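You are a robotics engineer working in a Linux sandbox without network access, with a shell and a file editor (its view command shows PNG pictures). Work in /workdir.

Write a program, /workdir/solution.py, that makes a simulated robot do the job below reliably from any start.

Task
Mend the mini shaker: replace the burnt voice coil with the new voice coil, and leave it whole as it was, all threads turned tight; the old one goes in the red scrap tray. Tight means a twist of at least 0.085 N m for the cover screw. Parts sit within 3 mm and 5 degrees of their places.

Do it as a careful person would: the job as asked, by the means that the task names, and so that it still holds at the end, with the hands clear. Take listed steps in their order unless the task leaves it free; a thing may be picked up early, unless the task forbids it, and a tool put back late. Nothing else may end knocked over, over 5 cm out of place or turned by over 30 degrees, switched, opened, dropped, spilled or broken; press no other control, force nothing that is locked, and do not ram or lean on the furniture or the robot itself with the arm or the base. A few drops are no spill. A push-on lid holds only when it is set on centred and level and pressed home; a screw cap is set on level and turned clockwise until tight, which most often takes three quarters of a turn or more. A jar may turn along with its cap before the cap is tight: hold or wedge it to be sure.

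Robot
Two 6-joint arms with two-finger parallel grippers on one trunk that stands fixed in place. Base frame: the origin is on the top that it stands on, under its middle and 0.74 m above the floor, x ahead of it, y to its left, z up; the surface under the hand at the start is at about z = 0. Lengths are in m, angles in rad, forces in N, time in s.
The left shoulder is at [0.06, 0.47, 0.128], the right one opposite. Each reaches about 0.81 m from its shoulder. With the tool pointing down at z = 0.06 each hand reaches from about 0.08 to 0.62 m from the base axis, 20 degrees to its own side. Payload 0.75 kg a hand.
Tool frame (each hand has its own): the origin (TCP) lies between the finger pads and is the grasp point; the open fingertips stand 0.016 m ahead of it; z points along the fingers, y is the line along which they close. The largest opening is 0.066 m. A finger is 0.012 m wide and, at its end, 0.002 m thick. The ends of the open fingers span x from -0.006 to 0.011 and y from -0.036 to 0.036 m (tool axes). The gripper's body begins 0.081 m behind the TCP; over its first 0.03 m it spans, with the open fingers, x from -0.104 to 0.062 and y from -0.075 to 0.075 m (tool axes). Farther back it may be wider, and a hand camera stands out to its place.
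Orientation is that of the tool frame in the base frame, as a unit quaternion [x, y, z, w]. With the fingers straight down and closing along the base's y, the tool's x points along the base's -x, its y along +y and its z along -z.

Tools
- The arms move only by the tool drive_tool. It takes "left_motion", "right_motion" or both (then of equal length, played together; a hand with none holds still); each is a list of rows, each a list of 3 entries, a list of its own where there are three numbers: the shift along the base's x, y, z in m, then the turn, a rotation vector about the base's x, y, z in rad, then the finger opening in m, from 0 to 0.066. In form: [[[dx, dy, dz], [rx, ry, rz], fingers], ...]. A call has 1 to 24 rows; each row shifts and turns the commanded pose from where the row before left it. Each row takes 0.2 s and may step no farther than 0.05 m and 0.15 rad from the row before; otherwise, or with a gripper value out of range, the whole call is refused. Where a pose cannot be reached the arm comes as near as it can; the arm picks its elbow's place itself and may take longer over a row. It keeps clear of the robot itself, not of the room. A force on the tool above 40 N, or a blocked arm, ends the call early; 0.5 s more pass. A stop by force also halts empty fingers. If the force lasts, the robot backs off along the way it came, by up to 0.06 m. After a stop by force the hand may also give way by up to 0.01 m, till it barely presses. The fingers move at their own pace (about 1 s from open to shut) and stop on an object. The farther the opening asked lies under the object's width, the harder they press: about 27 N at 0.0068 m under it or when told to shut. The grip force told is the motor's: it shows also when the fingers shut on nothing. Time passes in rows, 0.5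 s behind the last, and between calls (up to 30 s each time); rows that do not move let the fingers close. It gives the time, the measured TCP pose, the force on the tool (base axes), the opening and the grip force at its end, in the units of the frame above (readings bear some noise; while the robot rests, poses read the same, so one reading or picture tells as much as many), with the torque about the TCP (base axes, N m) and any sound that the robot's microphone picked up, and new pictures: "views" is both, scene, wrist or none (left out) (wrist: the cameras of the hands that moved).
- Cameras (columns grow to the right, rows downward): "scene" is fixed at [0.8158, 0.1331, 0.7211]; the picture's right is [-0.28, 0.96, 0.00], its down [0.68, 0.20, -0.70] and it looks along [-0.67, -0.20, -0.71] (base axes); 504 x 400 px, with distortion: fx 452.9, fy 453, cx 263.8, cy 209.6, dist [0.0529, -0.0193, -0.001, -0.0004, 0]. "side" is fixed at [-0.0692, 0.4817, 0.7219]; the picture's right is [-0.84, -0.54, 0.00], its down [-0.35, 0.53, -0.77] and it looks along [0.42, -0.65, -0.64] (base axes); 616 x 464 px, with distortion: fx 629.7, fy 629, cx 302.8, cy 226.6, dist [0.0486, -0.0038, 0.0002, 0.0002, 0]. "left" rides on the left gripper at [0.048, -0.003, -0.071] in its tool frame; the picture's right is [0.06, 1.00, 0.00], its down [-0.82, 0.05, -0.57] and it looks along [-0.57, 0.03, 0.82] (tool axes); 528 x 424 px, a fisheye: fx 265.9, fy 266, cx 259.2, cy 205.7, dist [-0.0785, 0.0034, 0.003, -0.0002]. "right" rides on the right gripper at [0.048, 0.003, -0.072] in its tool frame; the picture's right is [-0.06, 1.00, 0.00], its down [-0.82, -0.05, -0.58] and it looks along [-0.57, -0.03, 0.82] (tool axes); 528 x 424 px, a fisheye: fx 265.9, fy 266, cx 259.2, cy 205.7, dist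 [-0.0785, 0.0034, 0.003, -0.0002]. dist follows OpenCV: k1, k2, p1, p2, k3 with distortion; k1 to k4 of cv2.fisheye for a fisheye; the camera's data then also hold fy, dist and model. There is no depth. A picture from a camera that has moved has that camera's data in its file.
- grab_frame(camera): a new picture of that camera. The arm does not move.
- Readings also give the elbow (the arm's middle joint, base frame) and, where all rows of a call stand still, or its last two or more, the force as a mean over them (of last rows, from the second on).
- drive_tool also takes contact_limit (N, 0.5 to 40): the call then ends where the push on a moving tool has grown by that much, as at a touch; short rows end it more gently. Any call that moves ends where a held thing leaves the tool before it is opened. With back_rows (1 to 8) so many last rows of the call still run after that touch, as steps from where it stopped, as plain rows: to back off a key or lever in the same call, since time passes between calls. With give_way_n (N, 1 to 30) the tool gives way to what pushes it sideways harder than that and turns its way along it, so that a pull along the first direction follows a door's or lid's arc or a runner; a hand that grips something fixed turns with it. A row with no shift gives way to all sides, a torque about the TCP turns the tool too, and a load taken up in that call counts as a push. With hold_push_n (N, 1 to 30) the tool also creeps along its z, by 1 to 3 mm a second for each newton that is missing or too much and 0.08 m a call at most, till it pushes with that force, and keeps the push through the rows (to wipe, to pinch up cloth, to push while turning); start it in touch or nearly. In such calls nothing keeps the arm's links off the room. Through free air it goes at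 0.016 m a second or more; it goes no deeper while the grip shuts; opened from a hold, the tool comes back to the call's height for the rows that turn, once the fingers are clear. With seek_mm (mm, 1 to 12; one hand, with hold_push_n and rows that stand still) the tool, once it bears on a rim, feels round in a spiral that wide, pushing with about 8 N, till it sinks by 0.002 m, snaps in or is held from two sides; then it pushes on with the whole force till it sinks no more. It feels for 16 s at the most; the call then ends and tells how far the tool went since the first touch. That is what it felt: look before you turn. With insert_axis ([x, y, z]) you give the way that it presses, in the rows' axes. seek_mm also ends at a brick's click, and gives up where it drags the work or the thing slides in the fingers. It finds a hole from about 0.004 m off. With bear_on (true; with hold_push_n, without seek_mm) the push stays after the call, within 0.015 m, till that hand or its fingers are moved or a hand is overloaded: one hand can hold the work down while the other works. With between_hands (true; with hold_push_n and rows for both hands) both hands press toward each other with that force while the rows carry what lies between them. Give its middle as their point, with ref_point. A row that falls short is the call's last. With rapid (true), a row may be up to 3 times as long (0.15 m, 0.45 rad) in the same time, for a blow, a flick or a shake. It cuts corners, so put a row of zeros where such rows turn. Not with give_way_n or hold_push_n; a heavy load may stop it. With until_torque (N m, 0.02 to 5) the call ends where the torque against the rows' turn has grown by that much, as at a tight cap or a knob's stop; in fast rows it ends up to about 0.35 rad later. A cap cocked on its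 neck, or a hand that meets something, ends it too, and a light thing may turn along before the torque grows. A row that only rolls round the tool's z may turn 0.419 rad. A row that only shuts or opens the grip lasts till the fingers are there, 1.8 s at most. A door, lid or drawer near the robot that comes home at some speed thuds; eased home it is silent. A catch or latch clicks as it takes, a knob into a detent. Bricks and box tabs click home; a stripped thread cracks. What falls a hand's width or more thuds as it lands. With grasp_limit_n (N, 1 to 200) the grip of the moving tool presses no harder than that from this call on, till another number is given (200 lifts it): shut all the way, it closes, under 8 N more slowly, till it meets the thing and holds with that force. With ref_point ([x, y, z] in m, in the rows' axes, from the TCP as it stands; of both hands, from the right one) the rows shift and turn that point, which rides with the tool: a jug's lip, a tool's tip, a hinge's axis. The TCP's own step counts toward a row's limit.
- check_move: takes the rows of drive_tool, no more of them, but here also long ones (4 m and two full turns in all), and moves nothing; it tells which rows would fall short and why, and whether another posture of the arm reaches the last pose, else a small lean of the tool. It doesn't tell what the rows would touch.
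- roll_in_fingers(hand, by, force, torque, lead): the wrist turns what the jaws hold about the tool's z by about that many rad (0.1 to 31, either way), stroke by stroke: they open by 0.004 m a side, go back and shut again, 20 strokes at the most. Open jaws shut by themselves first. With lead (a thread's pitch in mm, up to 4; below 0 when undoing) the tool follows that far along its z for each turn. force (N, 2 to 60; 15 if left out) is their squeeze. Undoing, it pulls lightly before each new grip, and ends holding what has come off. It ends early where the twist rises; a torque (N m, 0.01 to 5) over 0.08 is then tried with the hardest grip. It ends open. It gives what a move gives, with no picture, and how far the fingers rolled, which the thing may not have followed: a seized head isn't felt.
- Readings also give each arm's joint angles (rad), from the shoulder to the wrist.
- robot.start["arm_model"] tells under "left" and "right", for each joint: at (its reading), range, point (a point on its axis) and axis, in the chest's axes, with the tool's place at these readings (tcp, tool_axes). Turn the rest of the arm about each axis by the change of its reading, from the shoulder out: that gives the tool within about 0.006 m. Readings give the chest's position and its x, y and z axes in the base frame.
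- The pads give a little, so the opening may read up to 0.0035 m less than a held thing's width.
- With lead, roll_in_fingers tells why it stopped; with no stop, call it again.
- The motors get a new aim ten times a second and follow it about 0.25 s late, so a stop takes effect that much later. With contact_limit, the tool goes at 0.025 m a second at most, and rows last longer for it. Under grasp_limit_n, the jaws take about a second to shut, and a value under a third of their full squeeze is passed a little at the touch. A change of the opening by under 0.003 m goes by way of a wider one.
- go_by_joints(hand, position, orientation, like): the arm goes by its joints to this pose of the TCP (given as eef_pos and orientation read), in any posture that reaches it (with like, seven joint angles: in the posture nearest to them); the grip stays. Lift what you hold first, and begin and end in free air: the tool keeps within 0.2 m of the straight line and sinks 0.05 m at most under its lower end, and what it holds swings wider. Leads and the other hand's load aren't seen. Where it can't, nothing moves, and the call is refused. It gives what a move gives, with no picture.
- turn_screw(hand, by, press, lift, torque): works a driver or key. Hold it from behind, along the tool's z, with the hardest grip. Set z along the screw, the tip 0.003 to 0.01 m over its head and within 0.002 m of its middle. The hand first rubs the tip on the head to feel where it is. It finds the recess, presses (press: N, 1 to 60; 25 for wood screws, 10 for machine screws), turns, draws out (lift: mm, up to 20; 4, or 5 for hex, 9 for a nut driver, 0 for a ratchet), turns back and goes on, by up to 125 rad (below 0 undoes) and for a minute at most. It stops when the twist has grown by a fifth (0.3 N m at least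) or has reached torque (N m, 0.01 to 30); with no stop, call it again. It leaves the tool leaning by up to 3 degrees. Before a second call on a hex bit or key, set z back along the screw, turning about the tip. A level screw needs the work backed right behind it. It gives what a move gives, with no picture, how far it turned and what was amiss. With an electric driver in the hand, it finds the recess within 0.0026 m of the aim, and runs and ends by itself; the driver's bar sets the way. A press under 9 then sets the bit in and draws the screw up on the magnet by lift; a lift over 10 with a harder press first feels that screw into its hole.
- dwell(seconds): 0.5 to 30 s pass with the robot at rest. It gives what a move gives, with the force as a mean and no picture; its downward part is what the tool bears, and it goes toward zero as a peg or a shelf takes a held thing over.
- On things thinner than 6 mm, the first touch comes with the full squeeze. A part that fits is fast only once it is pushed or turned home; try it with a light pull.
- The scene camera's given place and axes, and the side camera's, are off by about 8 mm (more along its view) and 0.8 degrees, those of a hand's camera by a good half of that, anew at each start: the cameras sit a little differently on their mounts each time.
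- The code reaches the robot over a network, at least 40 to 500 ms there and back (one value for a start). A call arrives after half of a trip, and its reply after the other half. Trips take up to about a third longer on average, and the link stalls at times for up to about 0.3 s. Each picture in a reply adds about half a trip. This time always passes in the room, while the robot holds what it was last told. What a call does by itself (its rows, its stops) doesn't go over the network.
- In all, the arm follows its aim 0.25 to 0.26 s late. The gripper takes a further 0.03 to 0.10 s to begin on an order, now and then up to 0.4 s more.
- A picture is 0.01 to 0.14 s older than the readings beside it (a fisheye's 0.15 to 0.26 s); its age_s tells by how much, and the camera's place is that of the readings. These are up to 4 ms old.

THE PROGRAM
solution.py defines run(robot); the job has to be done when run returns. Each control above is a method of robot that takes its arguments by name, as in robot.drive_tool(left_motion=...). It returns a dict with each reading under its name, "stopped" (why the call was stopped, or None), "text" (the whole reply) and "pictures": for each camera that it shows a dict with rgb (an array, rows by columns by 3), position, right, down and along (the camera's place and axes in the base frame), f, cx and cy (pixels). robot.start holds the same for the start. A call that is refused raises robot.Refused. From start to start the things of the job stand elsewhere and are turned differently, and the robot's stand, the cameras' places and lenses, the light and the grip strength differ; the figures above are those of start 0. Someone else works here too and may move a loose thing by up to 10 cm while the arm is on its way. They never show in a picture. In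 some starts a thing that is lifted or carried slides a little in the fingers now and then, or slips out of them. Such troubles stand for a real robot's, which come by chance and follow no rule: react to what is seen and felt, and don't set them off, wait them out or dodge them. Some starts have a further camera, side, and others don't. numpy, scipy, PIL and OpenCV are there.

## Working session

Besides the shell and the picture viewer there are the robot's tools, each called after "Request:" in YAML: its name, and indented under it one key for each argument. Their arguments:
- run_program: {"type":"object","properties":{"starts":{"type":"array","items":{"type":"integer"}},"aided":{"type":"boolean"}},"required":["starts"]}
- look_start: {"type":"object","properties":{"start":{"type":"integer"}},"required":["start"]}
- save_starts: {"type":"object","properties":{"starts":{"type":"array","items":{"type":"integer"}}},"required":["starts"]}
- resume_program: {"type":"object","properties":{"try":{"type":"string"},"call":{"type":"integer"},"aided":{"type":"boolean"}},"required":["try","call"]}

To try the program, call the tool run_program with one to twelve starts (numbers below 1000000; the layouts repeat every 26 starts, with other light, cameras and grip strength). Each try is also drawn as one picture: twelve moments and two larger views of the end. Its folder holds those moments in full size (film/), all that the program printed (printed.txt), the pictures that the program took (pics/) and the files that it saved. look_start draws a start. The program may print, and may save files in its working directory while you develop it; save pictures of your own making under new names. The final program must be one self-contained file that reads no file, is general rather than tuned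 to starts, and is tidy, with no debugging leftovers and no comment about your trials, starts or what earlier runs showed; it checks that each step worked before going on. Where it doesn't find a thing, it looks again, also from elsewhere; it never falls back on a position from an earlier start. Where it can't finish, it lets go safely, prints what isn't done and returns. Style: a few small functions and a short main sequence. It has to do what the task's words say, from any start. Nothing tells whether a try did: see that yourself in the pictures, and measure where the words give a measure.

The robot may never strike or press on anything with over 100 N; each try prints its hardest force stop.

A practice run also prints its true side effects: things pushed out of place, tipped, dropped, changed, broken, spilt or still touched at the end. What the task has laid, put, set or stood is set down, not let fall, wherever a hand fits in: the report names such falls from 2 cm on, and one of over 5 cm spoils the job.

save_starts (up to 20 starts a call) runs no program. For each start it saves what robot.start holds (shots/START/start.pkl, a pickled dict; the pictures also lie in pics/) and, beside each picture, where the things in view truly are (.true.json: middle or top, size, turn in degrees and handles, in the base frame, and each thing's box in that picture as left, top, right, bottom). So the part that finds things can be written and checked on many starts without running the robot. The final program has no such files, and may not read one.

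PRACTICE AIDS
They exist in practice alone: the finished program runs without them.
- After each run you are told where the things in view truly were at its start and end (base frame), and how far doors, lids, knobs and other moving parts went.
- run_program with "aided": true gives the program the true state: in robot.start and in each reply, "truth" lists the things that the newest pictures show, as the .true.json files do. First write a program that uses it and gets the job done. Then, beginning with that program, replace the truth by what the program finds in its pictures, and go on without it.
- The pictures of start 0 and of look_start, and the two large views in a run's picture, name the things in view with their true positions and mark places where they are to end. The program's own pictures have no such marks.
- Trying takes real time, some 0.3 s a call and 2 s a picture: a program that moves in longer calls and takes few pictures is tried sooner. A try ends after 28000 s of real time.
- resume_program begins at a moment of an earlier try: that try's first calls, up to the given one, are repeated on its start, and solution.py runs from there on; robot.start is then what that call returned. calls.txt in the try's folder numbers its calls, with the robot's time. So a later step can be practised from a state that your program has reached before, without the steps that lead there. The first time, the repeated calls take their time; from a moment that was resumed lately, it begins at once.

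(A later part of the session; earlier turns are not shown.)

View /workdir/tmp/sc0.png

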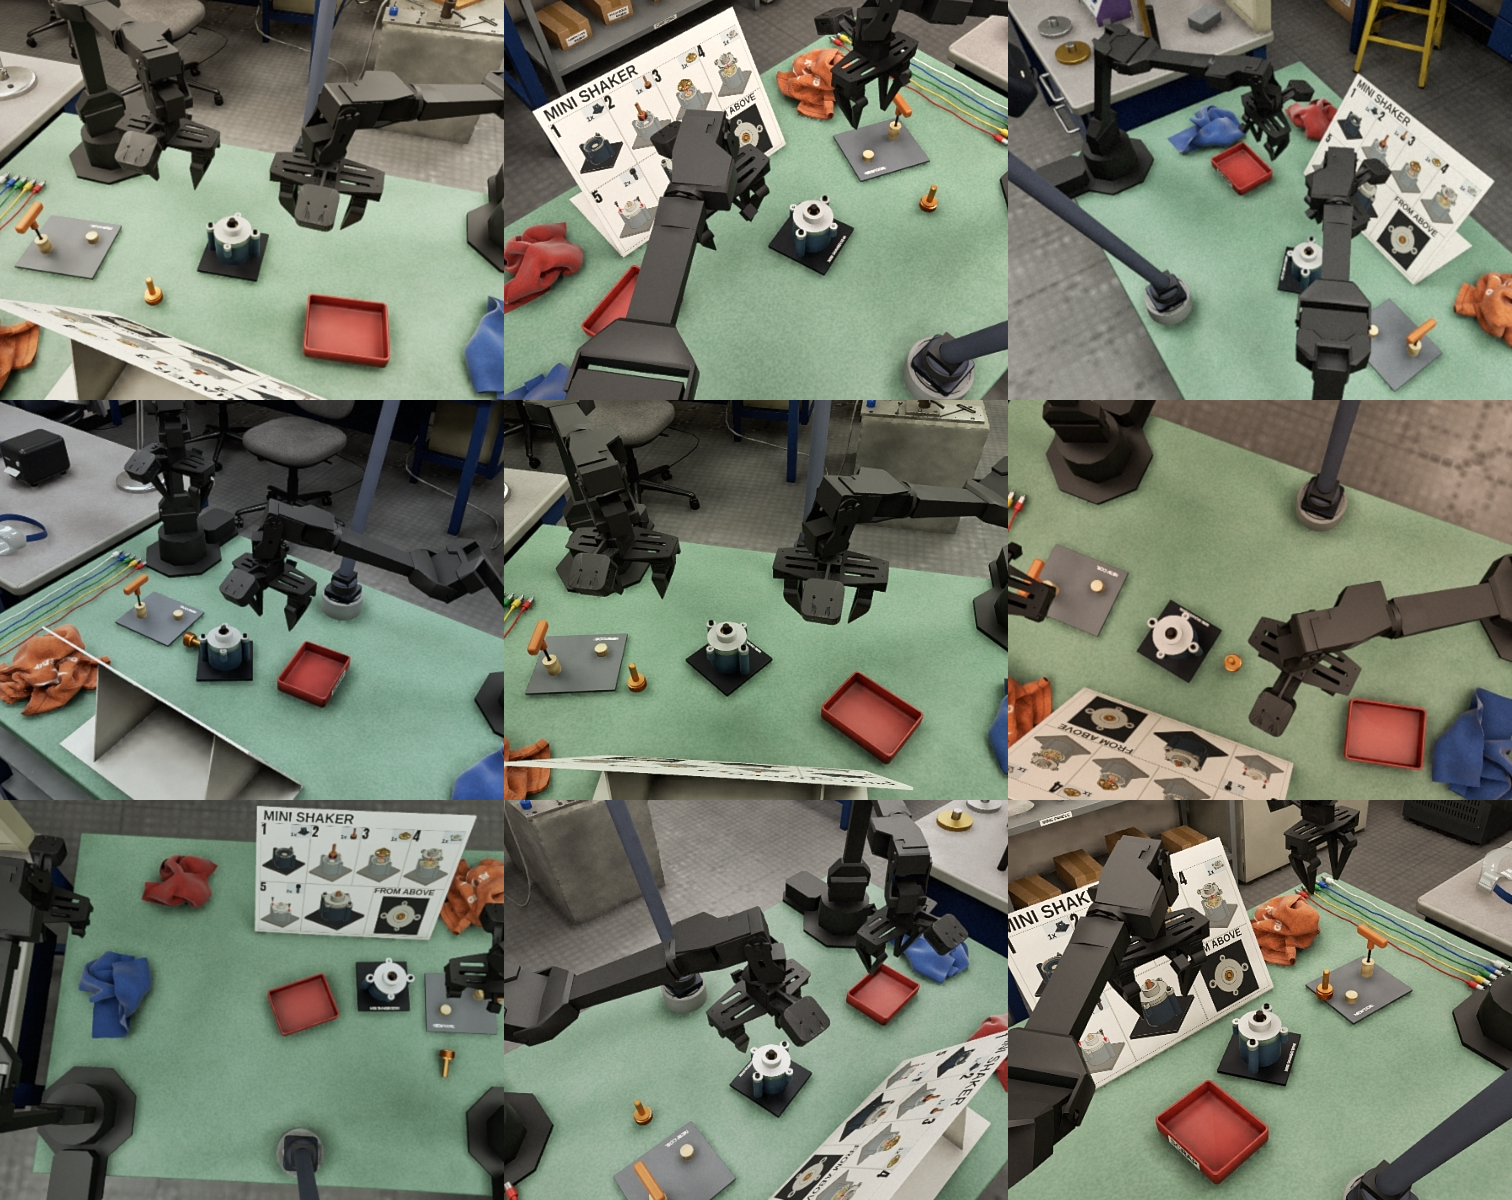

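View /workdir/tmp/sc1.png

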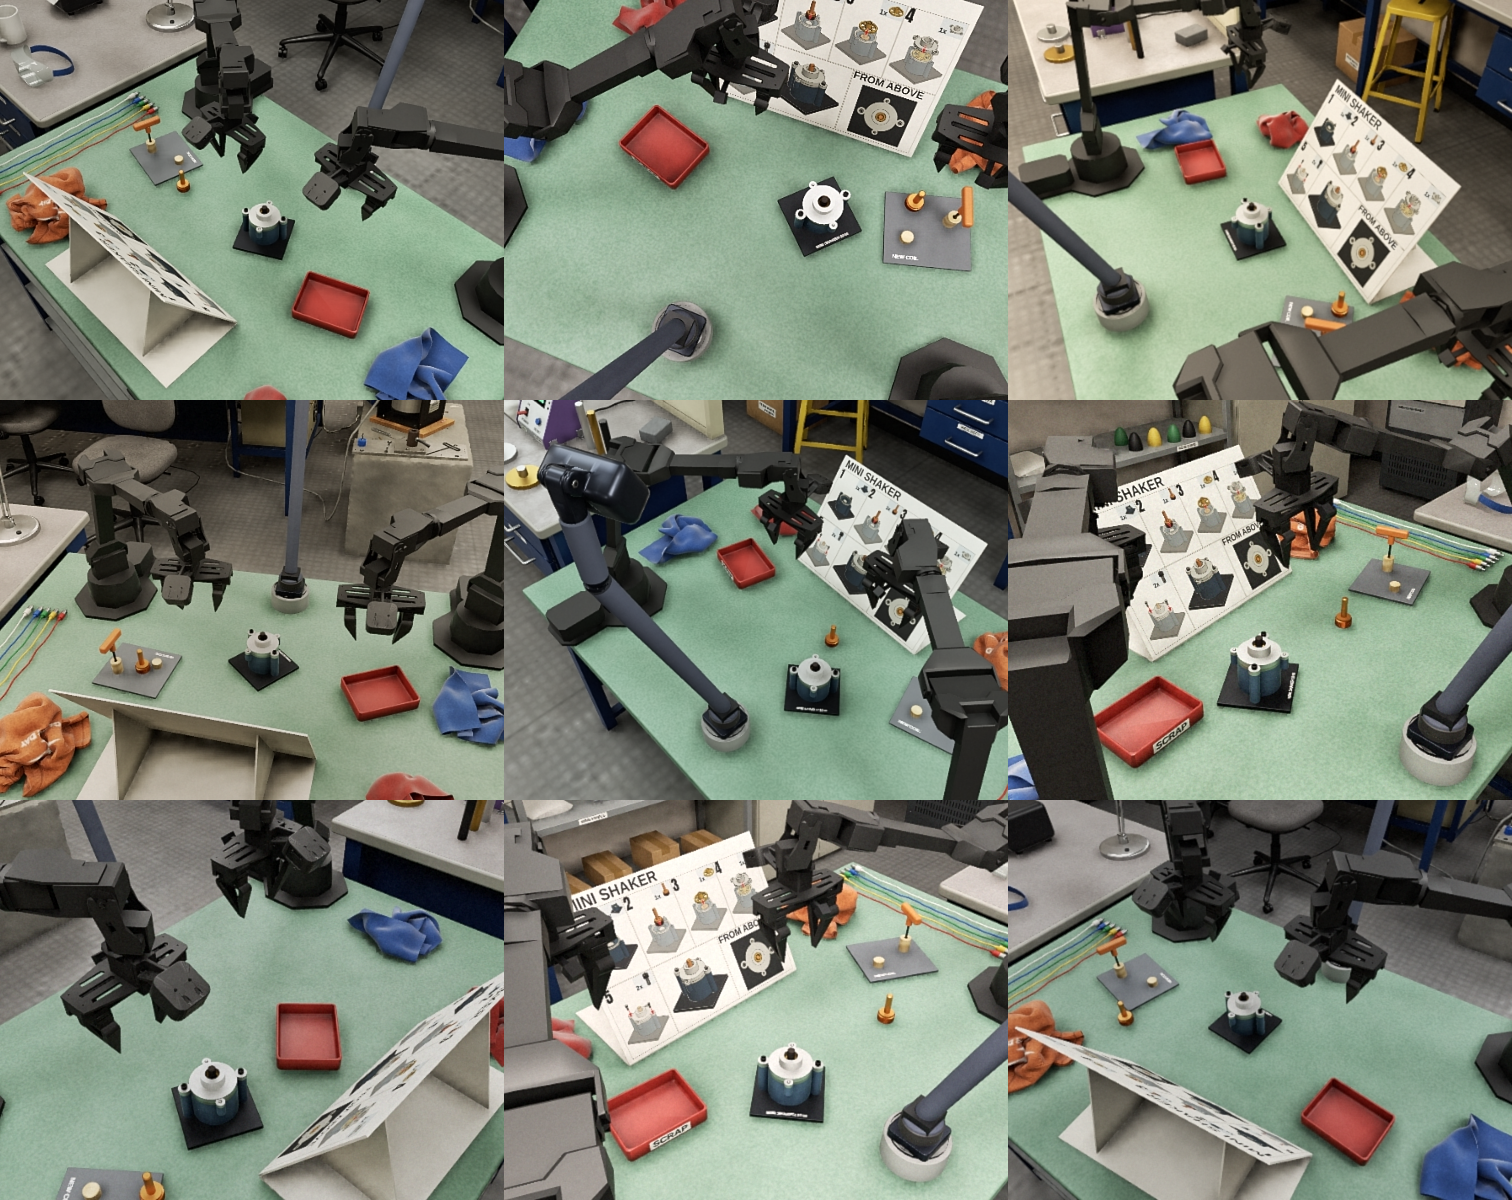

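View /workdir/tmp/sc2.png

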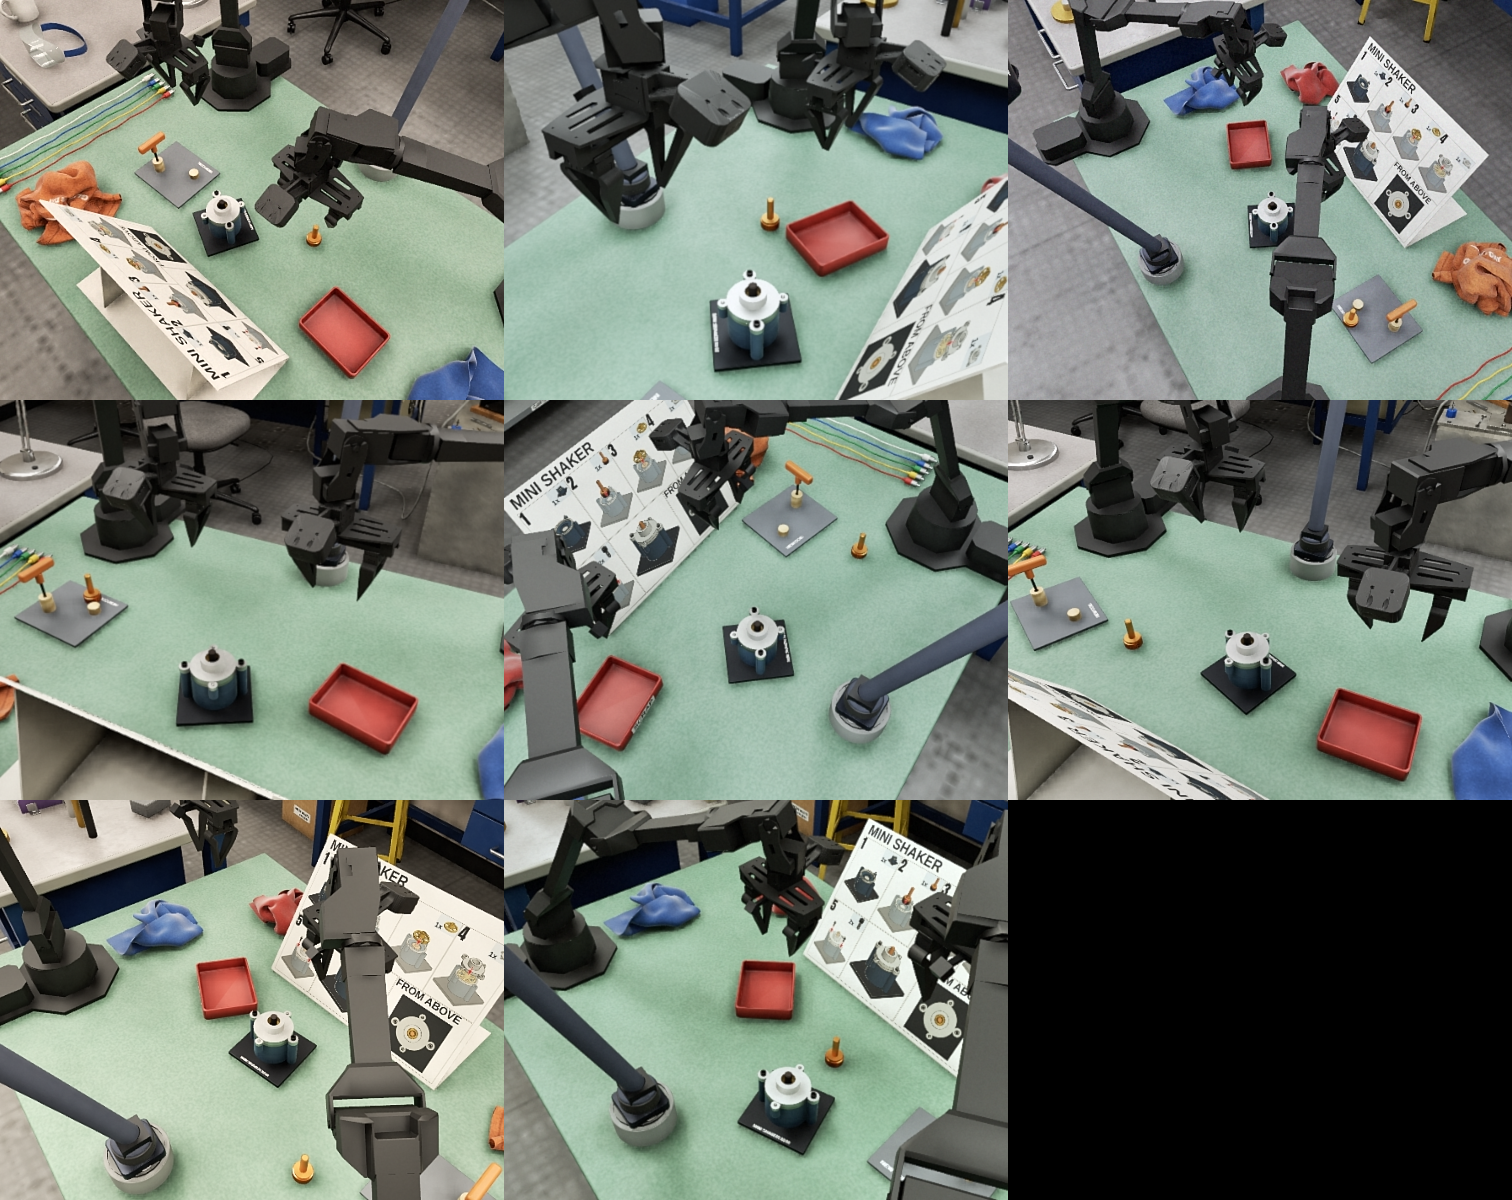

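```bash
cd /workdir; cat > tmp/ov2.py <<'E'
import json,glob,numpy as np
from PIL import Image
best=[]
for s in range(26):
    for c in ['scene','side','left','right']:
        try: d=json.load(open(f'shots/{s}/pics/000_{c}.true.json'))
        except: continue
        for t in d['things']:
            if t['name']=='shaker leaflet' and 'box' in t and c=='side':
                b=t['box']; print(s,c,b)
ims=[Image.open(f'shots/{s}/pics/000_right.png') for s in range(26)]
print(set(i.size for i in ims))
for k in range(2):
    W=Image.new('RGB',(528*3,424*2))
    for j,i in enumerate(ims[k*6:k*6+6]): W.paste(i,((j%3)*528,(j//3)*424))
    W.save(f'tmp/r{k}.png')
E
python3 tmp/ov2.py; for s in 0 1 2 3; do cat shots/$s/pics/000_right.json; echo; done
```

```text
0 side [-20, 58, 267, 334]
1 side [70, 408, 519, 468]
2 side [159, 81, 306, 260]
3 side [176, 145, 295, 278]
4 side [306, 87, 529, 309]
5 side [154, 94, 342, 270]
6 side [171, 104, 381, 324]
7 side [377, 61, 626, 365]
8 side [368, 27, 625, 350]
9 side [113, 53, 348, 288]
10 side [89, 88, 297, 268]
12 side [338, 131, 496, 307]
13 side [-20, 371, 409, 468]
14 side [-19, 163, 273, 468]
15 side [112, -14, 428, 150]
16 side [170, 428, 545, 468]
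17 side [-20, 65, 265, 344]
18 side [202, 145, 316, 274]
19 side [122, 131, 282, 312]
20 side [83, 67, 291, 285]
21 side [368, 59, 600, 321]
22 side [-19, 386, 405, 468]
23 side [388, 16, 626, 384]
24 side [133, 337, 538, 467]
25 side [-20, 33, 196, 361]
{(528, 424)}
{"position": [0.2694, -0.1519, 0.3026], "right": [0.0566, 0.9983, -0.0127], "down": [0.8228, -0.0394, 0.567], "along": [0.5655, -0.0426, -0.8236], "f": 265.9, "cx": 259.2, "cy": 205.7, "fy": 266.0, "dist": [-0.0785, 0.0034, 0.003, -0.0002], "model": "fisheye", "age_s": 0.171}
{"position": [0.2718, -0.1495, 0.3325], "right": [0.0562, 0.9984, -0.0103], "down": [0.821, -0.0403, 0.5694], "along": [0.5681, -0.0404, -0.822], "f": 265.9, "cx": 259.2, "cy": 205.7, "fy": 266.0, "dist": [-0.0785, 0.0034, 0.003, -0.0002], "model": "fisheye", "age_s": 0.211}
{"position": [0.2697, -0.1534, 0.3024], "right": [0.0561, 0.9984, -0.0082], "down": [0.8215, -0.0414, 0.5686], "along": [0.5674, -0.0386, -0.8225], "f": 265.9, "cx": 259.2, "cy": 205.7, "fy": 266.0, "dist": [-0.0785, 0.0034, 0.003, -0.0002], "model": "fisheye", "age_s": 0.254}
{"position": [0.2261, -0.2215, 0.4043], "right": [0.0577, 0.9983, -0.0074], "down": [0.8224, -0.0434, 0.5673], "along": [0.566, -0.0389, -0.8235], "f": 265.9, "cx": 259.2, "cy": 205.7, "fy": 266.0, "dist": [-0.0785, 0.0034, 0.003, -0.0002], "model": "fisheye", "age_s": 0.167}
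```

View /workdir/tmp/r0.png

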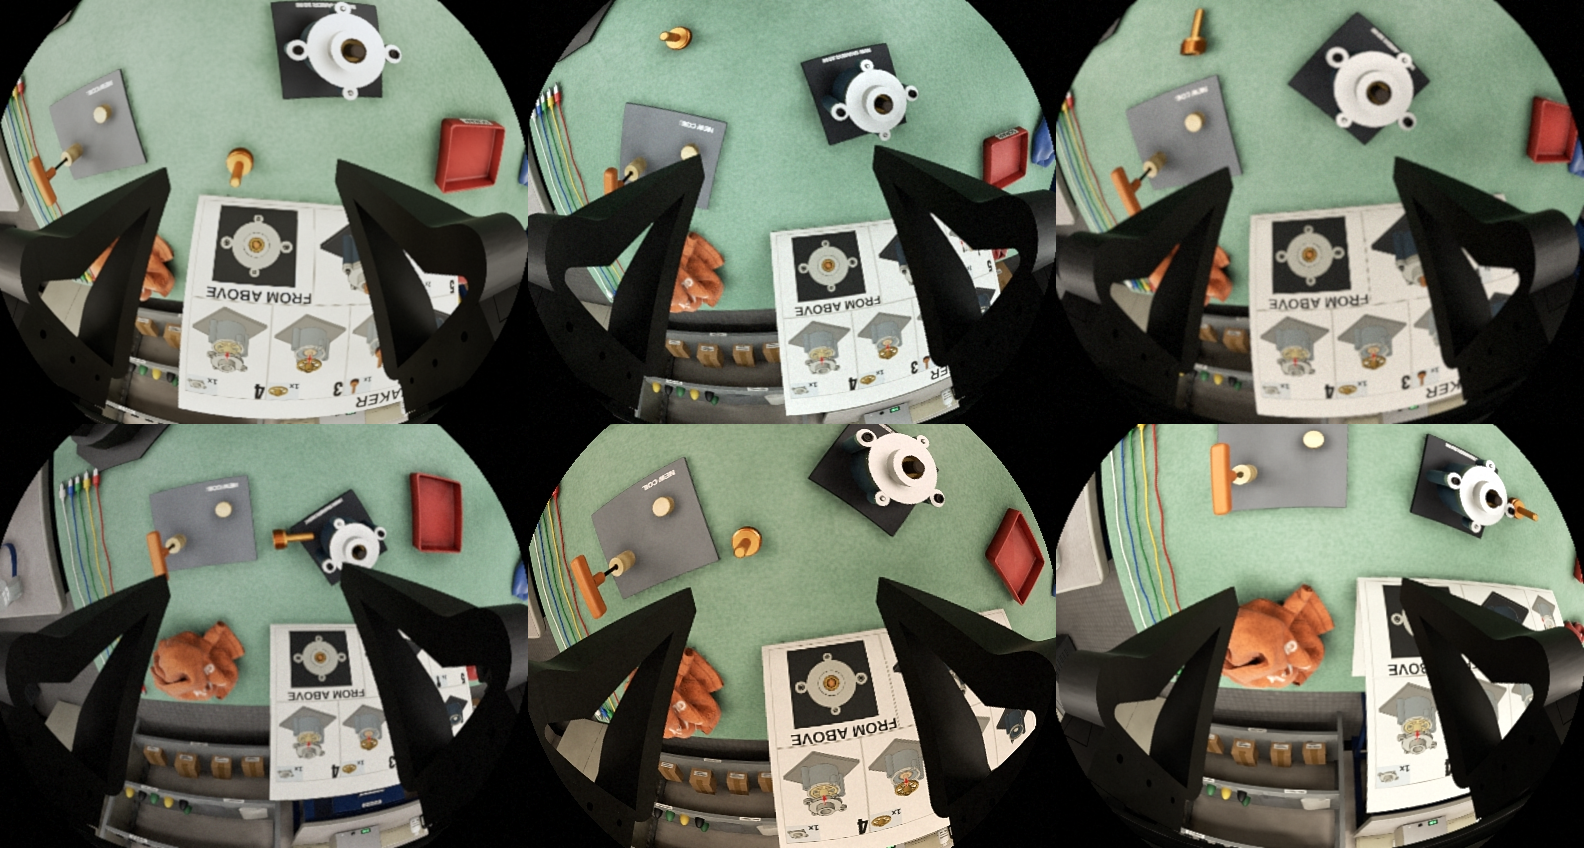

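```bash
cd /workdir; cat > tmp/xlib.py <<'E'
import numpy as np, pickle, json
from scipy.spatial.transform import Rotation as Rot
np.set_printoptions(precision=4, suppress=True, linewidth=160)
DOWN = np.array([[-1.,0,0],[0,1,0],[0,0,-1]])
def rv(v): return Rot.from_rotvec(v).as_matrix()
def ori(yaw=0., pitch=0., roll=0.):
    return rv([0,0,yaw]) @ rv([0,pitch,0]) @ rv([roll,0,0]) @ DOWN
class Arm:
    def __init__(s, robot, side):
        s.robot, s.side = robot, side
        s.take(robot.start); s.cp, s.cR = s.p.copy(), s.R.copy(); s.grip = 0.066
    def take(s, r):
        s.r = r
        s.p = np.array(r[s.side+'_eef_pos']); s.R = Rot.from_quat(r[s.side+'_orientation']).as_matrix()
        s.f = np.array(r[s.side+'_contact_force']); s.w = r[s.side+'_gripper_width']
        return r
    def rows(s, rows, **kw):
        r = s.robot.drive_tool(**{s.side+'_motion': [[list(map(float,a)), list(map(float,b)), float(g)] for a,b,g in rows]}, **kw)
        for a,b,g in rows:
            s.cp = s.cp + a; s.cR = rv(b) @ s.cR; s.grip = g
        return s.take(r)
    def go(s, p, R=None, grip=None, step=0.03, **kw):
        R = s.cR if R is None else R; grip = s.grip if grip is None else grip
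        d = np.array(p)-s.cp; w = Rot.from_matrix(R @ s.cR.T).as_rotvec()
        n = int(max(1, np.ceil(np.linalg.norm(d)/step), np.ceil(np.linalg.norm(w)/0.14)))
        rows = [(d/n, w/n, grip)]*n
        while len(rows) > 24:
            s.rows(rows[:24]); rows = rows[24:]
        return s.rows(rows, **kw)
    def show(s, tag=''):
        print(tag, 't', s.r['time'], 'cmd', s.cp, 'err mm', (s.p-s.cp)*1e3, 'rot deg', np.degrees(Rot.from_matrix(s.R@s.cR.T).as_rotvec()), 'F', s.f, 'w', s.w, s.r['stopped'])
E
cat tmp/xlib.py > solution.py; cat >> solution.py <<'E'
def run(robot):
    a = Arm(robot,'right'); l = Arm(robot,'left')
    l.go([0.25,0.30,0.25], ori()); l.show('left')
    print(l.r['text'])
    print(l.r.keys())
    for p,R in [([0.27,-0.082,0.16],ori()),([0.27,-0.082,0.125],ori()),([0.25,-0.126,0.115],ori()),
                ([0.42,-0.18,0.16],ori(0,-0.5)),([0.42,-0.06,0.16],ori(0,-0.5)),([0.42,0.05,0.16],ori(0,-0.5)),
                ([0.48,0.05,0.24],ori(0,-0.5)),([0.48,-0.06,0.24],ori(0,-0.5)),([0.48,-0.18,0.24],ori(0,-0.5)),
                ([0.38,-0.189,0.18],ori()),([0.38,-0.189,0.08],ori()),([0.36,-0.25,0.18],ori()),([0.34,-0.42,0.14],ori()),
                ([0.27,-0.3,0.16],ori(np.pi/2)),([0.27,-0.16,0.09],ori(np.pi/2,-0.4))]:
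        a.go(p,R,views='wrist'); a.show()
    print(a.r['text'])
    print(a.r.get('truth'))
E
```

```text
(no output)
```

Request:
run_program:
  starts: [0]
  aided: true

```text
start 0: the program ran to its end; ended at 30 s after 16 calls; force stops 1, the hardest at 40 N; side effects: none; picture: runs/003_start0/film.png
truly, at the start (base frame, m): mini shaker body middle [0.27, -0.082, 0.038], turned -85.0 degrees; new voice coil middle [0.413, -0.189, 0.031], turned -14.0 degrees; flexure ring middle [0.27, -0.082, 0.072], turned -85.0 degrees; shaker cover middle [0.27, -0.082, 0.079], turned -85.0 degrees; cover screw middle [0.266, -0.038, 0.07], turned -85.0 degrees; cover screw middle [0.274, -0.126, 0.07], turned -85.0 degrees; burnt voice coil middle [0.27, -0.082, 0.074], turned -85.0 degrees; red scrap tray top [0.381, 0.163, 0.004], turned -81.0 degrees; red scrap tray middle [0.381, 0.163, 0.015], turned -81.0 degrees; shaker leaflet middle [0.581, -0.051, 0.133], turned -96.0 degrees; t-handle hex key middle [0.373, -0.444, 0.059], turned 6.0 degrees; spares board middle [0.349, -0.406, 0.02], turned -84.0 degrees; blue shop towel middle [0.35, 0.438, 0.016], its own corners [[0.361, 0.476, 0.001], [0.429, 0.432, 0.019], [0.403, 0.453, 0.019], [0.229, 0.484, 0.001]], 29% lying open; red shop towel middle [0.62, 0.306, 0.023], its own corners [[0.692, 0.294, 0.011], [0.677, 0.224, 0.001], [0.648, 0.249, 0.02], [0.576, 0.405, 0.001]], 21% lying open
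truly, at the end (base frame, m): mini shaker body middle [0.27, -0.082, 0.038], turned -85.0 degrees; new voice coil middle [0.413, -0.189, 0.031], turned -14.0 degrees; flexure ring middle [0.27, -0.082, 0.072], turned -85.0 degrees; shaker cover middle [0.27, -0.082, 0.079], turned -85.0 degrees; cover screw middle [0.266, -0.038, 0.07], turned -85.0 degrees; cover screw middle [0.274, -0.126, 0.07], turned -85.0 degrees; burnt voice coil middle [0.27, -0.082, 0.074], turned -85.0 degrees; red scrap tray top [0.381, 0.163, 0.004], turned -81.0 degrees; spares board middle [0.349, -0.406, 0.02], turned -84.0 degrees; blue shop towel middle [0.35, 0.438, 0.016], its own corners [[0.361, 0.476, 0.001], [0.429, 0.432, 0.019], [0.403, 0.453, 0.019], [0.229, 0.484, 0.001]], 29% lying open; red scrap tray middle [0.381, 0.163, 0.015], turned -81.0 degrees; t-handle hex key middle [0.373, -0.444, 0.059], turned 6.0 degrees; shaker leaflet middle [0.581, -0.051, 0.133], turned -96.0 degrees; red plug middle [0.219, -0.572, 0.007], turned 90.0 degrees; yellow plug middle [0.219, -0.596, 0.007], turned 90.0 degrees; red shop towel middle [0.62, 0.306, 0.023], its own corners [[0.692, 0.294, 0.011], [0.677, 0.224, 0.001], [0.648, 0.249, 0.02], [0.576, 0.405, 0.001]], 21% lying open
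.12, 0.076], 'yaw': -85.0, 'tilt': 0, 'foot_top_z': [0.0, 0.076]}, {'name': 'new voice coil', 'centre': [0.413, -0.189, 0.031], 'size': [0.03, 0.03, 0.061], 'yaw': -14.0, 'tilt': 0, 'foot_top_z': [0.0, 0.061]}, {'name': 'flexure ring', 'centre': [0.27, -0.082, 0.072], 'size': [0.055, 0.055, 0.02], 'yaw': -85.0, 'tilt': 0, 'foot_top_z': [0.062, 0.082]}, {'name': 'shaker cover', 'centre': [0.27, -0.082, 0.079], 'size': [0.106, 0.095, 0.024], 'yaw': -85.0, 'tilt': 0, 'foot_top_z': [0.067, 0.091]}, {'name': 'cover screw', 'centre': [0.266, -0.038, 0.07], 'size': [0.01, 0.01, 0.021], 'yaw': -85.0, 'tilt': 0, 'foot_top_z': [0.06, 0.081]}, {'name': 'cover screw', 'centre': [0.274, -0.126, 0.07], 'size': [0.01, 0.01, 0.021], 'yaw': -85.0, 'tilt': 0, 'foot_top_z': [0.06, 0.081]}, {'name': 'burnt voice coil', 'centre': [0.27, -0.082, 0.074], 'size': [0.03, 0.03, 0.061], 'yaw': -85.0, 'tilt': 0, 'foot_top_z': [0.043, 0.104]}, {'name': 'red scrap tray', 'top': [0.381, 0.163, 0.004], 'size': [0.126, 0.096], 'yaw': -81.0}, {'name': 'spares board', 'centre': [0.349, -0.406, 0.02], 'size': [0.16, 0.14, 0.04], 'yaw': -84.0, 'tilt': 0, 'foot_top_z': [0.0, 0.04]}, {'name': 'blue shop towel', 'centre': [0.35, 0.438, 0.016], 'corners': [[0.426, 0.376, 0.006], [0.412, 0.504, 0.001], [0.229, 0.484, 0.001], [0.235, 0.4, 0.016]], 'top_z': 0.059, 'own_corners': [[0.361, 0.476, 0.001], [0.429, 0.432, 0.019], [0.403, 0.453, 0.019], [0.229, 0.484, 0.001]], 'lies_open': 0.29}, {'name': 'red scrap tray', 'centre': [0.381, 0.163, 0.015], 'size': [0.14, 0.11, 0.03], 'yaw': -81.0, 'tilt': 0, 'foot_top_z': [0.0, 0.03]}, {'name': 't-handle hex key', 'centre': [0.373, -0.444, 0.059], 'size': [0.072, 0.016, 0.102], 'yaw': 6.0, 'tilt': 0, 'foot_top_z': [0.008, 0.11]}, {'name': 'shaker leaflet', 'centre': [0.581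, -0.051, 0.133], 'size': [0.42, 0.193, 0.265], 'yaw': -96.0, 'tilt': 0, 'foot_top_z': [0.0, 0.265]}, {'name': 'red plug', 'centre': [0.219, -0.572, 0.007], 'size': [0.014, 0.014, 0.046], 'yaw': 90.0, 'tilt': 90, 'foot_top_z': [-0.002, 0.015]}, {'name': 'yellow plug', 'centre': [0.219, -0.596, 0.007], 'size': [0.014, 0.014, 0.046], 'yaw': 90.0, 'tilt': 90, 'foot_top_z': [-0.002, 0.015]}, {'name': 'red shop towel', 'centre': [0.62, 0.306, 0.023], 'corners': [[0.677, 0.224, 0.001], [0.67, 0.355, 0.008], [0.576, 0.405, 0.001], [0.561, 0.255, 0.015]], 'top_z': 0.07, 'own_corners': [[0.692, 0.294, 0.011], [0.677, 0.224, 0.001], [0.648, 0.249, 0.02], [0.576, 0.405, 0.001]], 'lies_open': 0.21}]
```

```bash
cd /workdir; ls runs/003_start0 runs/003_start0/*/ | head -80; cut -c1-250 runs/003_start0/printed.txt | head -70; cat runs/003_start0/calls.txt | cut -c1-200
```

```text
runs/003_start0:
calls.txt
film
film.png
pics
printed.txt
solution.py

runs/003_start0/film/:
00_0s.png
01_5s.png
02_5s.png
03_10s.png
04_10s.png
05_17s.png
06_17s.png
07_22s.png
08_22s.png
09_28s.png
10_28s.png
11_30s.png

runs/003_start0/pics/:
000_left.json
000_left.png
000_right.json
000_right.png
000_scene.json
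000_scene.png
000_side.json
000_side.png
002_right.json
002_right.png
003_right.json
003_right.png
005_right.json
005_right.png
006_right.json
006_right.png
007_right.json
007_right.png
009_right.json
009_right.png
010_right.json
010_right.png
011_right.json
011_right.png
012_right.json
012_right.png
014_right.json
014_right.png
015_right.json
015_right.png
016_right.json
016_right.png
018_right.json
018_right.png
019_right.json
019_right.png
021_right.json
021_right.png
left t 2.3 cmd [0.25 0.3  0.25] err mm [ 4.5 -3.7  5.5] rot deg [-0.3438 -0.3438  0.2292] F [ 5.6 -6.3  4.2] w 0.0659 None
time: 2.3
left_eef_pos: [0.2545, 0.2963, 0.2555]
left_orientation: [-0.002, 1.0, -0.003, 0.003]
left_contact_force: [5.6, -6.3, 4.2]
left_wrist_torque: [-0.17, -0.22, 0.03]
left_gripper_width: 0.0659
left_gripper_force: 0.0
left_joint angles: [0.728, -0.326, 0.0, 1.817, 0.002, 1.644, 0.73]
left_elbow: [0.0301, 0.4958, 0.4312]
right_eef_pos: [0.3163, -0.1555, 0.2309]
right_orientation: [-0.002, 1.0, -0.006, -0.005]
right_contact_force: [1.3, 1.7, 1.7]
right_wrist_torque: [0.09, 0.07, 0.03]
right_gripper_width: 0.0659
right_gripper_force: 0.1
right_joint angles: [0.887, 0.169, 0.0, 1.344, 0.0, 1.644, 0.881]
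right_elbow: [0.1291, -0.3851, 0.414]
left joints allow a turn about the tool's z of: [3.665, -2.269]
chest position: [-0.0001, -0.0002, 0.128]
chest axes: [[1.0, 0.0, 0.0], [0.0, 1.0, 0.0], [0.0, 0.0, 1.0]]
dict_keys(['stopped', 'text', 'time', 'left_eef_pos', 'left_orientation', 'left_contact_force', 'left_wrist_torque', 'left_gripper_width', 'left_gripper_force', 'left_joint angles', 'left_elbow', 'right_eef_pos', 'right_orientation', 'right_contact_f
 t 3.8 cmd [ 0.27  -0.082  0.16 ] err mm [-1.3 -0.7  3.9] rot deg [ 0.3438 -0.3438  0.1146] F [0.6 0.6 3.4] w 0.0659 None
 t 5.1 cmd [ 0.27  -0.082  0.125] err mm [-1.6 -0.7  4.5] rot deg [ 0.3438 -0.3438  0.1146] F [0.6 0.7 3.6] w 0.0659 None
 t 6.4 cmd [ 0.25  -0.126  0.115] err mm [-3.3  1.7 -3.9] rot deg [-0.6875  0.2292  0.    ] F [5.3 9.3 0.2] w 0.0659 None
 t 8.8 cmd [ 0.42 -0.18  0.16] err mm [-3.3  0.6 -5.2] rot deg [-0.3899  0.631   0.137 ] F [-1.4  0.7 -1.9] w 0.0659 None
 t 10.4 cmd [ 0.42 -0.06  0.16] err mm [-5.6 -1.9 -2.2] rot deg [0.052  0.1584 0.7231] F [ -5.  -10.   -3.6] w 0.0659 None
 t 12.3 cmd [0.42 0.05 0.16] err mm [ -2.1 -14.4  -3.2] rot deg [-0.2245  0.1584  0.4159] F [-3.5 -8.5 -0.7] w 0.0659 None
 t 13.3 cmd [0.48 0.05 0.24] err mm [-62.  -14.3 -80.3] rot deg [-0.0024  0.0473  0.4725] F [-2.1 -5.6 -1.2] w 0.0659 None
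 t 15.2 cmd [ 0.48 -0.06  0.24] err mm [-61.1 -12.7 -91. ] rot deg [-0.6404  0.631   0.1914] F [ 7.7 11.4  0.5] w 0.0659 None
 t 16.9 cmd [ 0.48 -0.18  0.24] err mm [-60.  -12.4 -86.5] rot deg [-0.418   0.4087  0.248 ] F [7.2 9.4 0.3] w 0.0659 None
 t 18.6 cmd [ 0.38  -0.189  0.18 ] err mm [-59.2 -10.8 -76. ] rot deg [ 0.6875 -0.9167  0.2292] F [-0.1  1.1  1.7] w 0.0659 None
 t 20.6 cmd [ 0.38  -0.189  0.08 ] err mm [-61.5 -14.4 -63. ] rot deg [ 0.6875 -0.5729  0.9167] F [-0.1 -1.   2.4] w 0.0653 stopped in row 4 (right hand): the force on the tool passed its limit at 40 N (the readings are from after the stop); the comm
 t 22.3 cmd [ 0.36 -0.25  0.18] err mm [-60.7 -12.1 -66.3] rot deg [ 0.4584 -0.3438  0.3438] F [ 2.8  2.9 -4.1] w 0.0659 None
 t 24.3 cmd [ 0.34 -0.42  0.14] err mm [-61.  -12.  -59.4] rot deg [ 1.0313 -0.3438  0.3438] F [6.9 1.3 1. ] w 0.0659 None
 t 27.6 cmd [ 0.27 -0.3   0.16] err mm [-60.6 -16.4 -61.5] rot deg [0.8103 1.7827 0.    ] F [-2.9 -3.5 -2.7] w 0.0659 None
 t 29.7 cmd [ 0.27 -0.16  0.09] err mm [-62.7 -17.9 -61.6] rot deg [-0.1714  1.7773  0.6082] F [-2.6 -5.5  2.7] w 0.0659 None
time: 29.7
left_eef_pos: [0.2531, 0.2976, 0.2548]
left_orientation: [-0.002, 1.0, -0.003, 0.001]
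left_contact_force: [0.5, 0.1, 0.1]
left_wrist_torque: [0.04, 0.08, -0.02]
left_gripper_width: 0.0659
left_gripper_force: 0.0
left_joint angles: [0.726, -0.332, 0.0, 1.824, 0.003, 1.646, 0.73]
left_elbow: [0.029, 0.497, 0.4311]
right_eef_pos: [0.2073, -0.1779, 0.0284]
right_orientation: [0.695, -0.692, -0.151, -0.128]
right_contact_force: [-2.6, -5.5, 2.7]
right_wrist_torque: [-0.19, 0.17, 0.13]
right_gripper_width: 0.0659
right_gripper_force: 0.1
right_joint angles: [0.949, -0.01, 0.0, 2.386, 0.531, 0.518, -1.058]
right_elbow: [0.093, -0.4241, 0.429]
right joints allow a turn about the tool's z of: [4.014, -1.92]
chest position: [-0.0001, -0.0002, 0.128]
chest axes: [[1.0, 0.0, 0.0], [0.0, 1.0, 0.0], [0.0, 0.0, 1.0]]
stops so far: 1, the hardest at 40 N
[{'name': 'mini shaker body', 'centre': [0.27, -0.082, 0.038], 'size': [0.12, 0.12, 0.076], 'yaw': -85.0, 'tilt': 0, 'foot_top_z': [0.0, 0.076]}, {'name': 'new voice coil', 'centre': [0.413, -0.189, 0.031], 'size': [0.03, 0.03, 0.061], 'yaw': -14.0, 
1 2.3 s drive_tool
2 3.8 s drive_tool
3 5.1 s drive_tool
4 6.4 s drive_tool
5 8.8 s drive_tool
6 10.4 s drive_tool
7 12.3 s drive_tool
8 13.3 s drive_tool
9 15.2 s drive_tool
10 16.9 s drive_tool
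11 18.6 s drive_tool
12 20.6 s drive_tool
13 22.3 s drive_tool
14 24.3 s drive_tool
15 27.6 s drive_tool
16 29.7 s drive_tool
```

```bash
cd /workdir; cat > tmp/mont.py <<'E'
import sys
from PIL import Image, ImageDraw
out=sys.argv[1]; cols=int(sys.argv[2]); scale=float(sys.argv[3]); fs=sys.argv[4:]
ims=[]
for f in fs:
    crop=None
    if '@' in f: f,c=f.split('@'); crop=tuple(map(int,c.split(',')))
    i=Image.open(f).convert('RGB')
    if crop: i=i.crop(crop)
    i=i.resize((int(i.width*scale),int(i.height*scale)),Image.BICUBIC)
    ImageDraw.Draw(i).text((3,3),f.split('/')[-1],fill=(255,255,0))
    ims.append(i)
w=max(i.width for i in ims); h=max(i.height for i in ims)
W=Image.new('RGB',(w*cols,h*((len(ims)+cols-1)//cols)))
for j,i in enumerate(ims): W.paste(i,((j%cols)*w,(j//cols)*h))
W.save(out)
E
P=runs/003_start0/pics; python3 tmp/mont.py tmp/a.png 3 1 $P/00{2,3,5,6,7,9}_right.png $P/0{14,16,21}_right.png; grep -n "t 20.6" runs/003_start0/printed.txt
```

```text
33: t 20.6 cmd [ 0.38  -0.189  0.08 ] err mm [-61.5 -14.4 -63. ] rot deg [ 0.6875 -0.5729  0.9167] F [-0.1 -1.   2.4] w 0.0653 stopped in row 4 (right hand): the force on the tool passed its limit at 40 N (the readings are from after the stop); the commanded pose is now the measured one
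```

View /workdir/tmp/a.png

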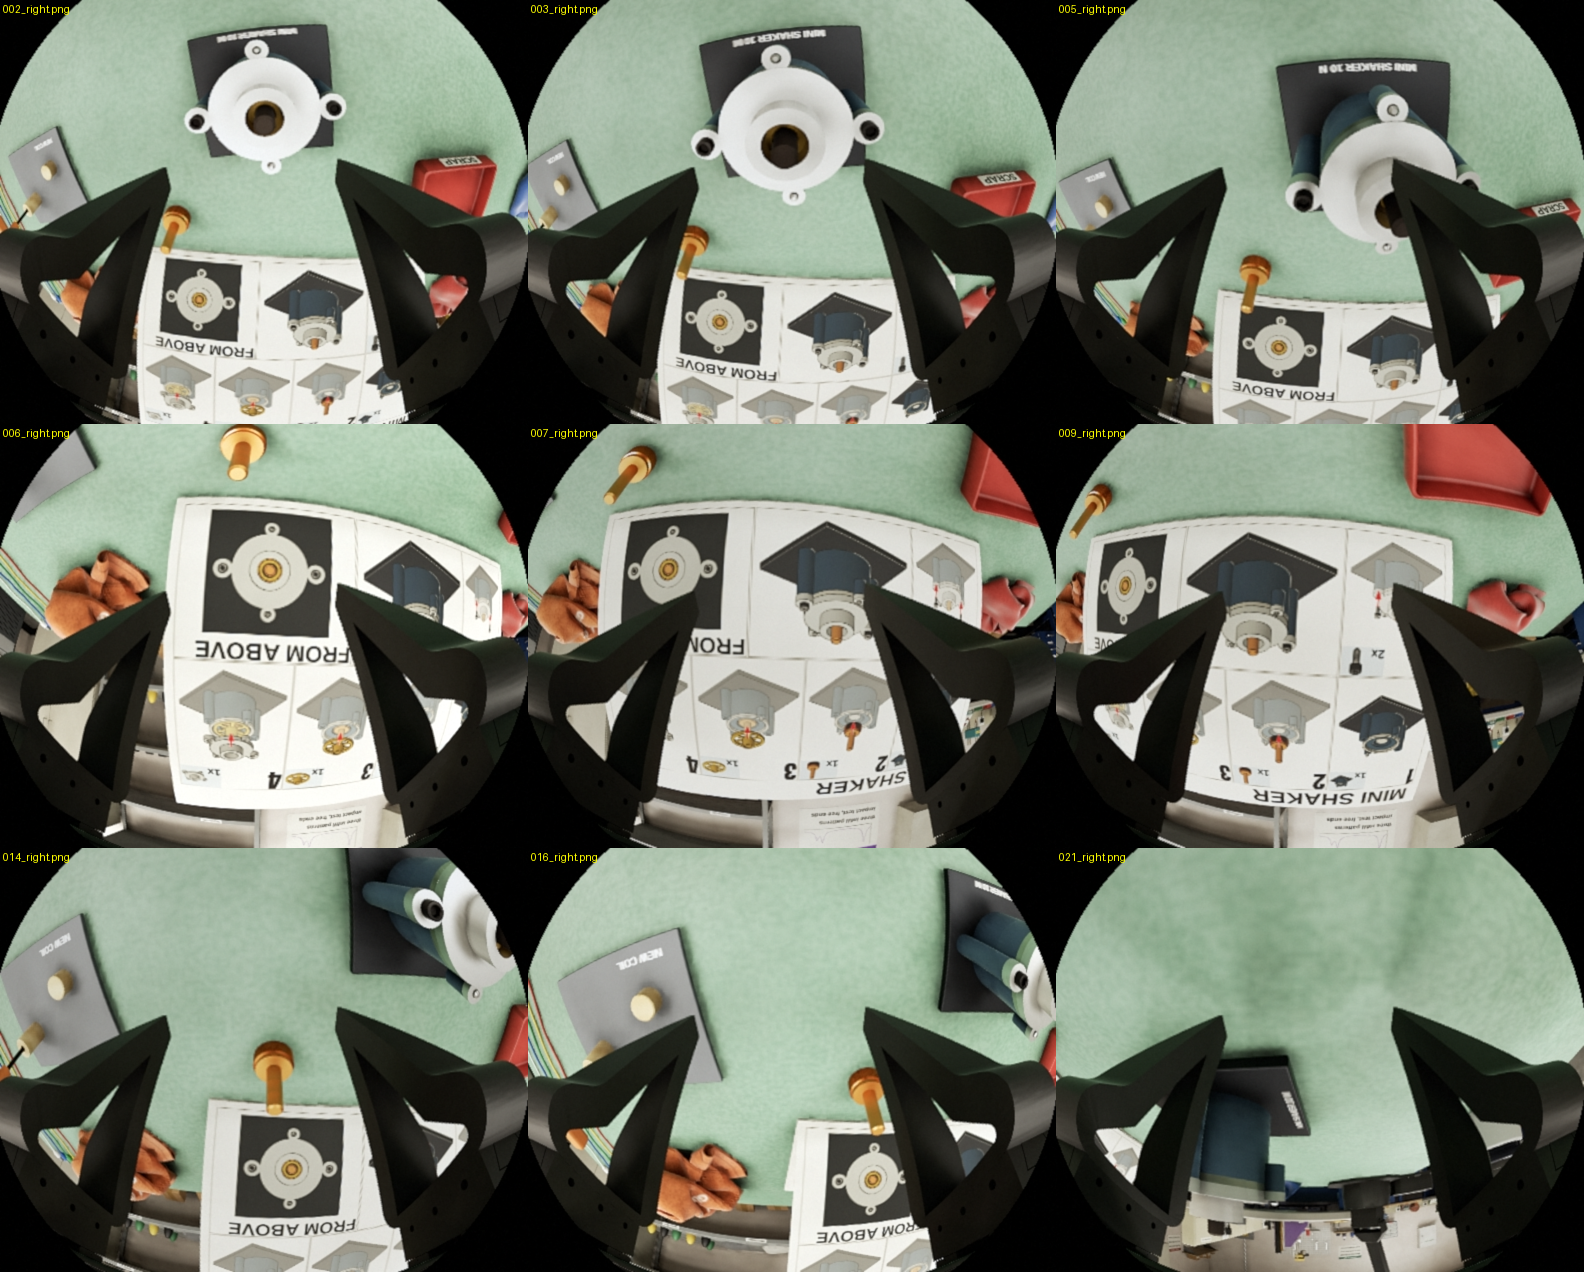

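```bash
cd /workdir; P=runs/003_start0/pics; python3 - <<'E'
from PIL import Image
P='runs/003_start0/pics/'
def c(f,b,s=4,rot=True):
    i=Image.open(P+f).convert('RGB').crop(b); 
    if rot: i=i.rotate(180)
    return i.resize((i.width*s,i.height*s),Image.LANCZOS)
W=Image.new('RGB',(1560,1100))
W.paste(c('009_right.png',(170,240,350,360)),(0,0))
W.paste(c('006_right.png',(175,235,385,370)),(720,0))
W.paste(c('003_right.png',(150,40,370,215),3,False),(0,560))
W.paste(c('007_right.png',(220,90,390,235),3),(660,560))
W.paste(c('014_right.png',(350,10,480,140),3,False),(1170,560))
W.save('tmp/a.png')
E
```

```text
(no output)
```

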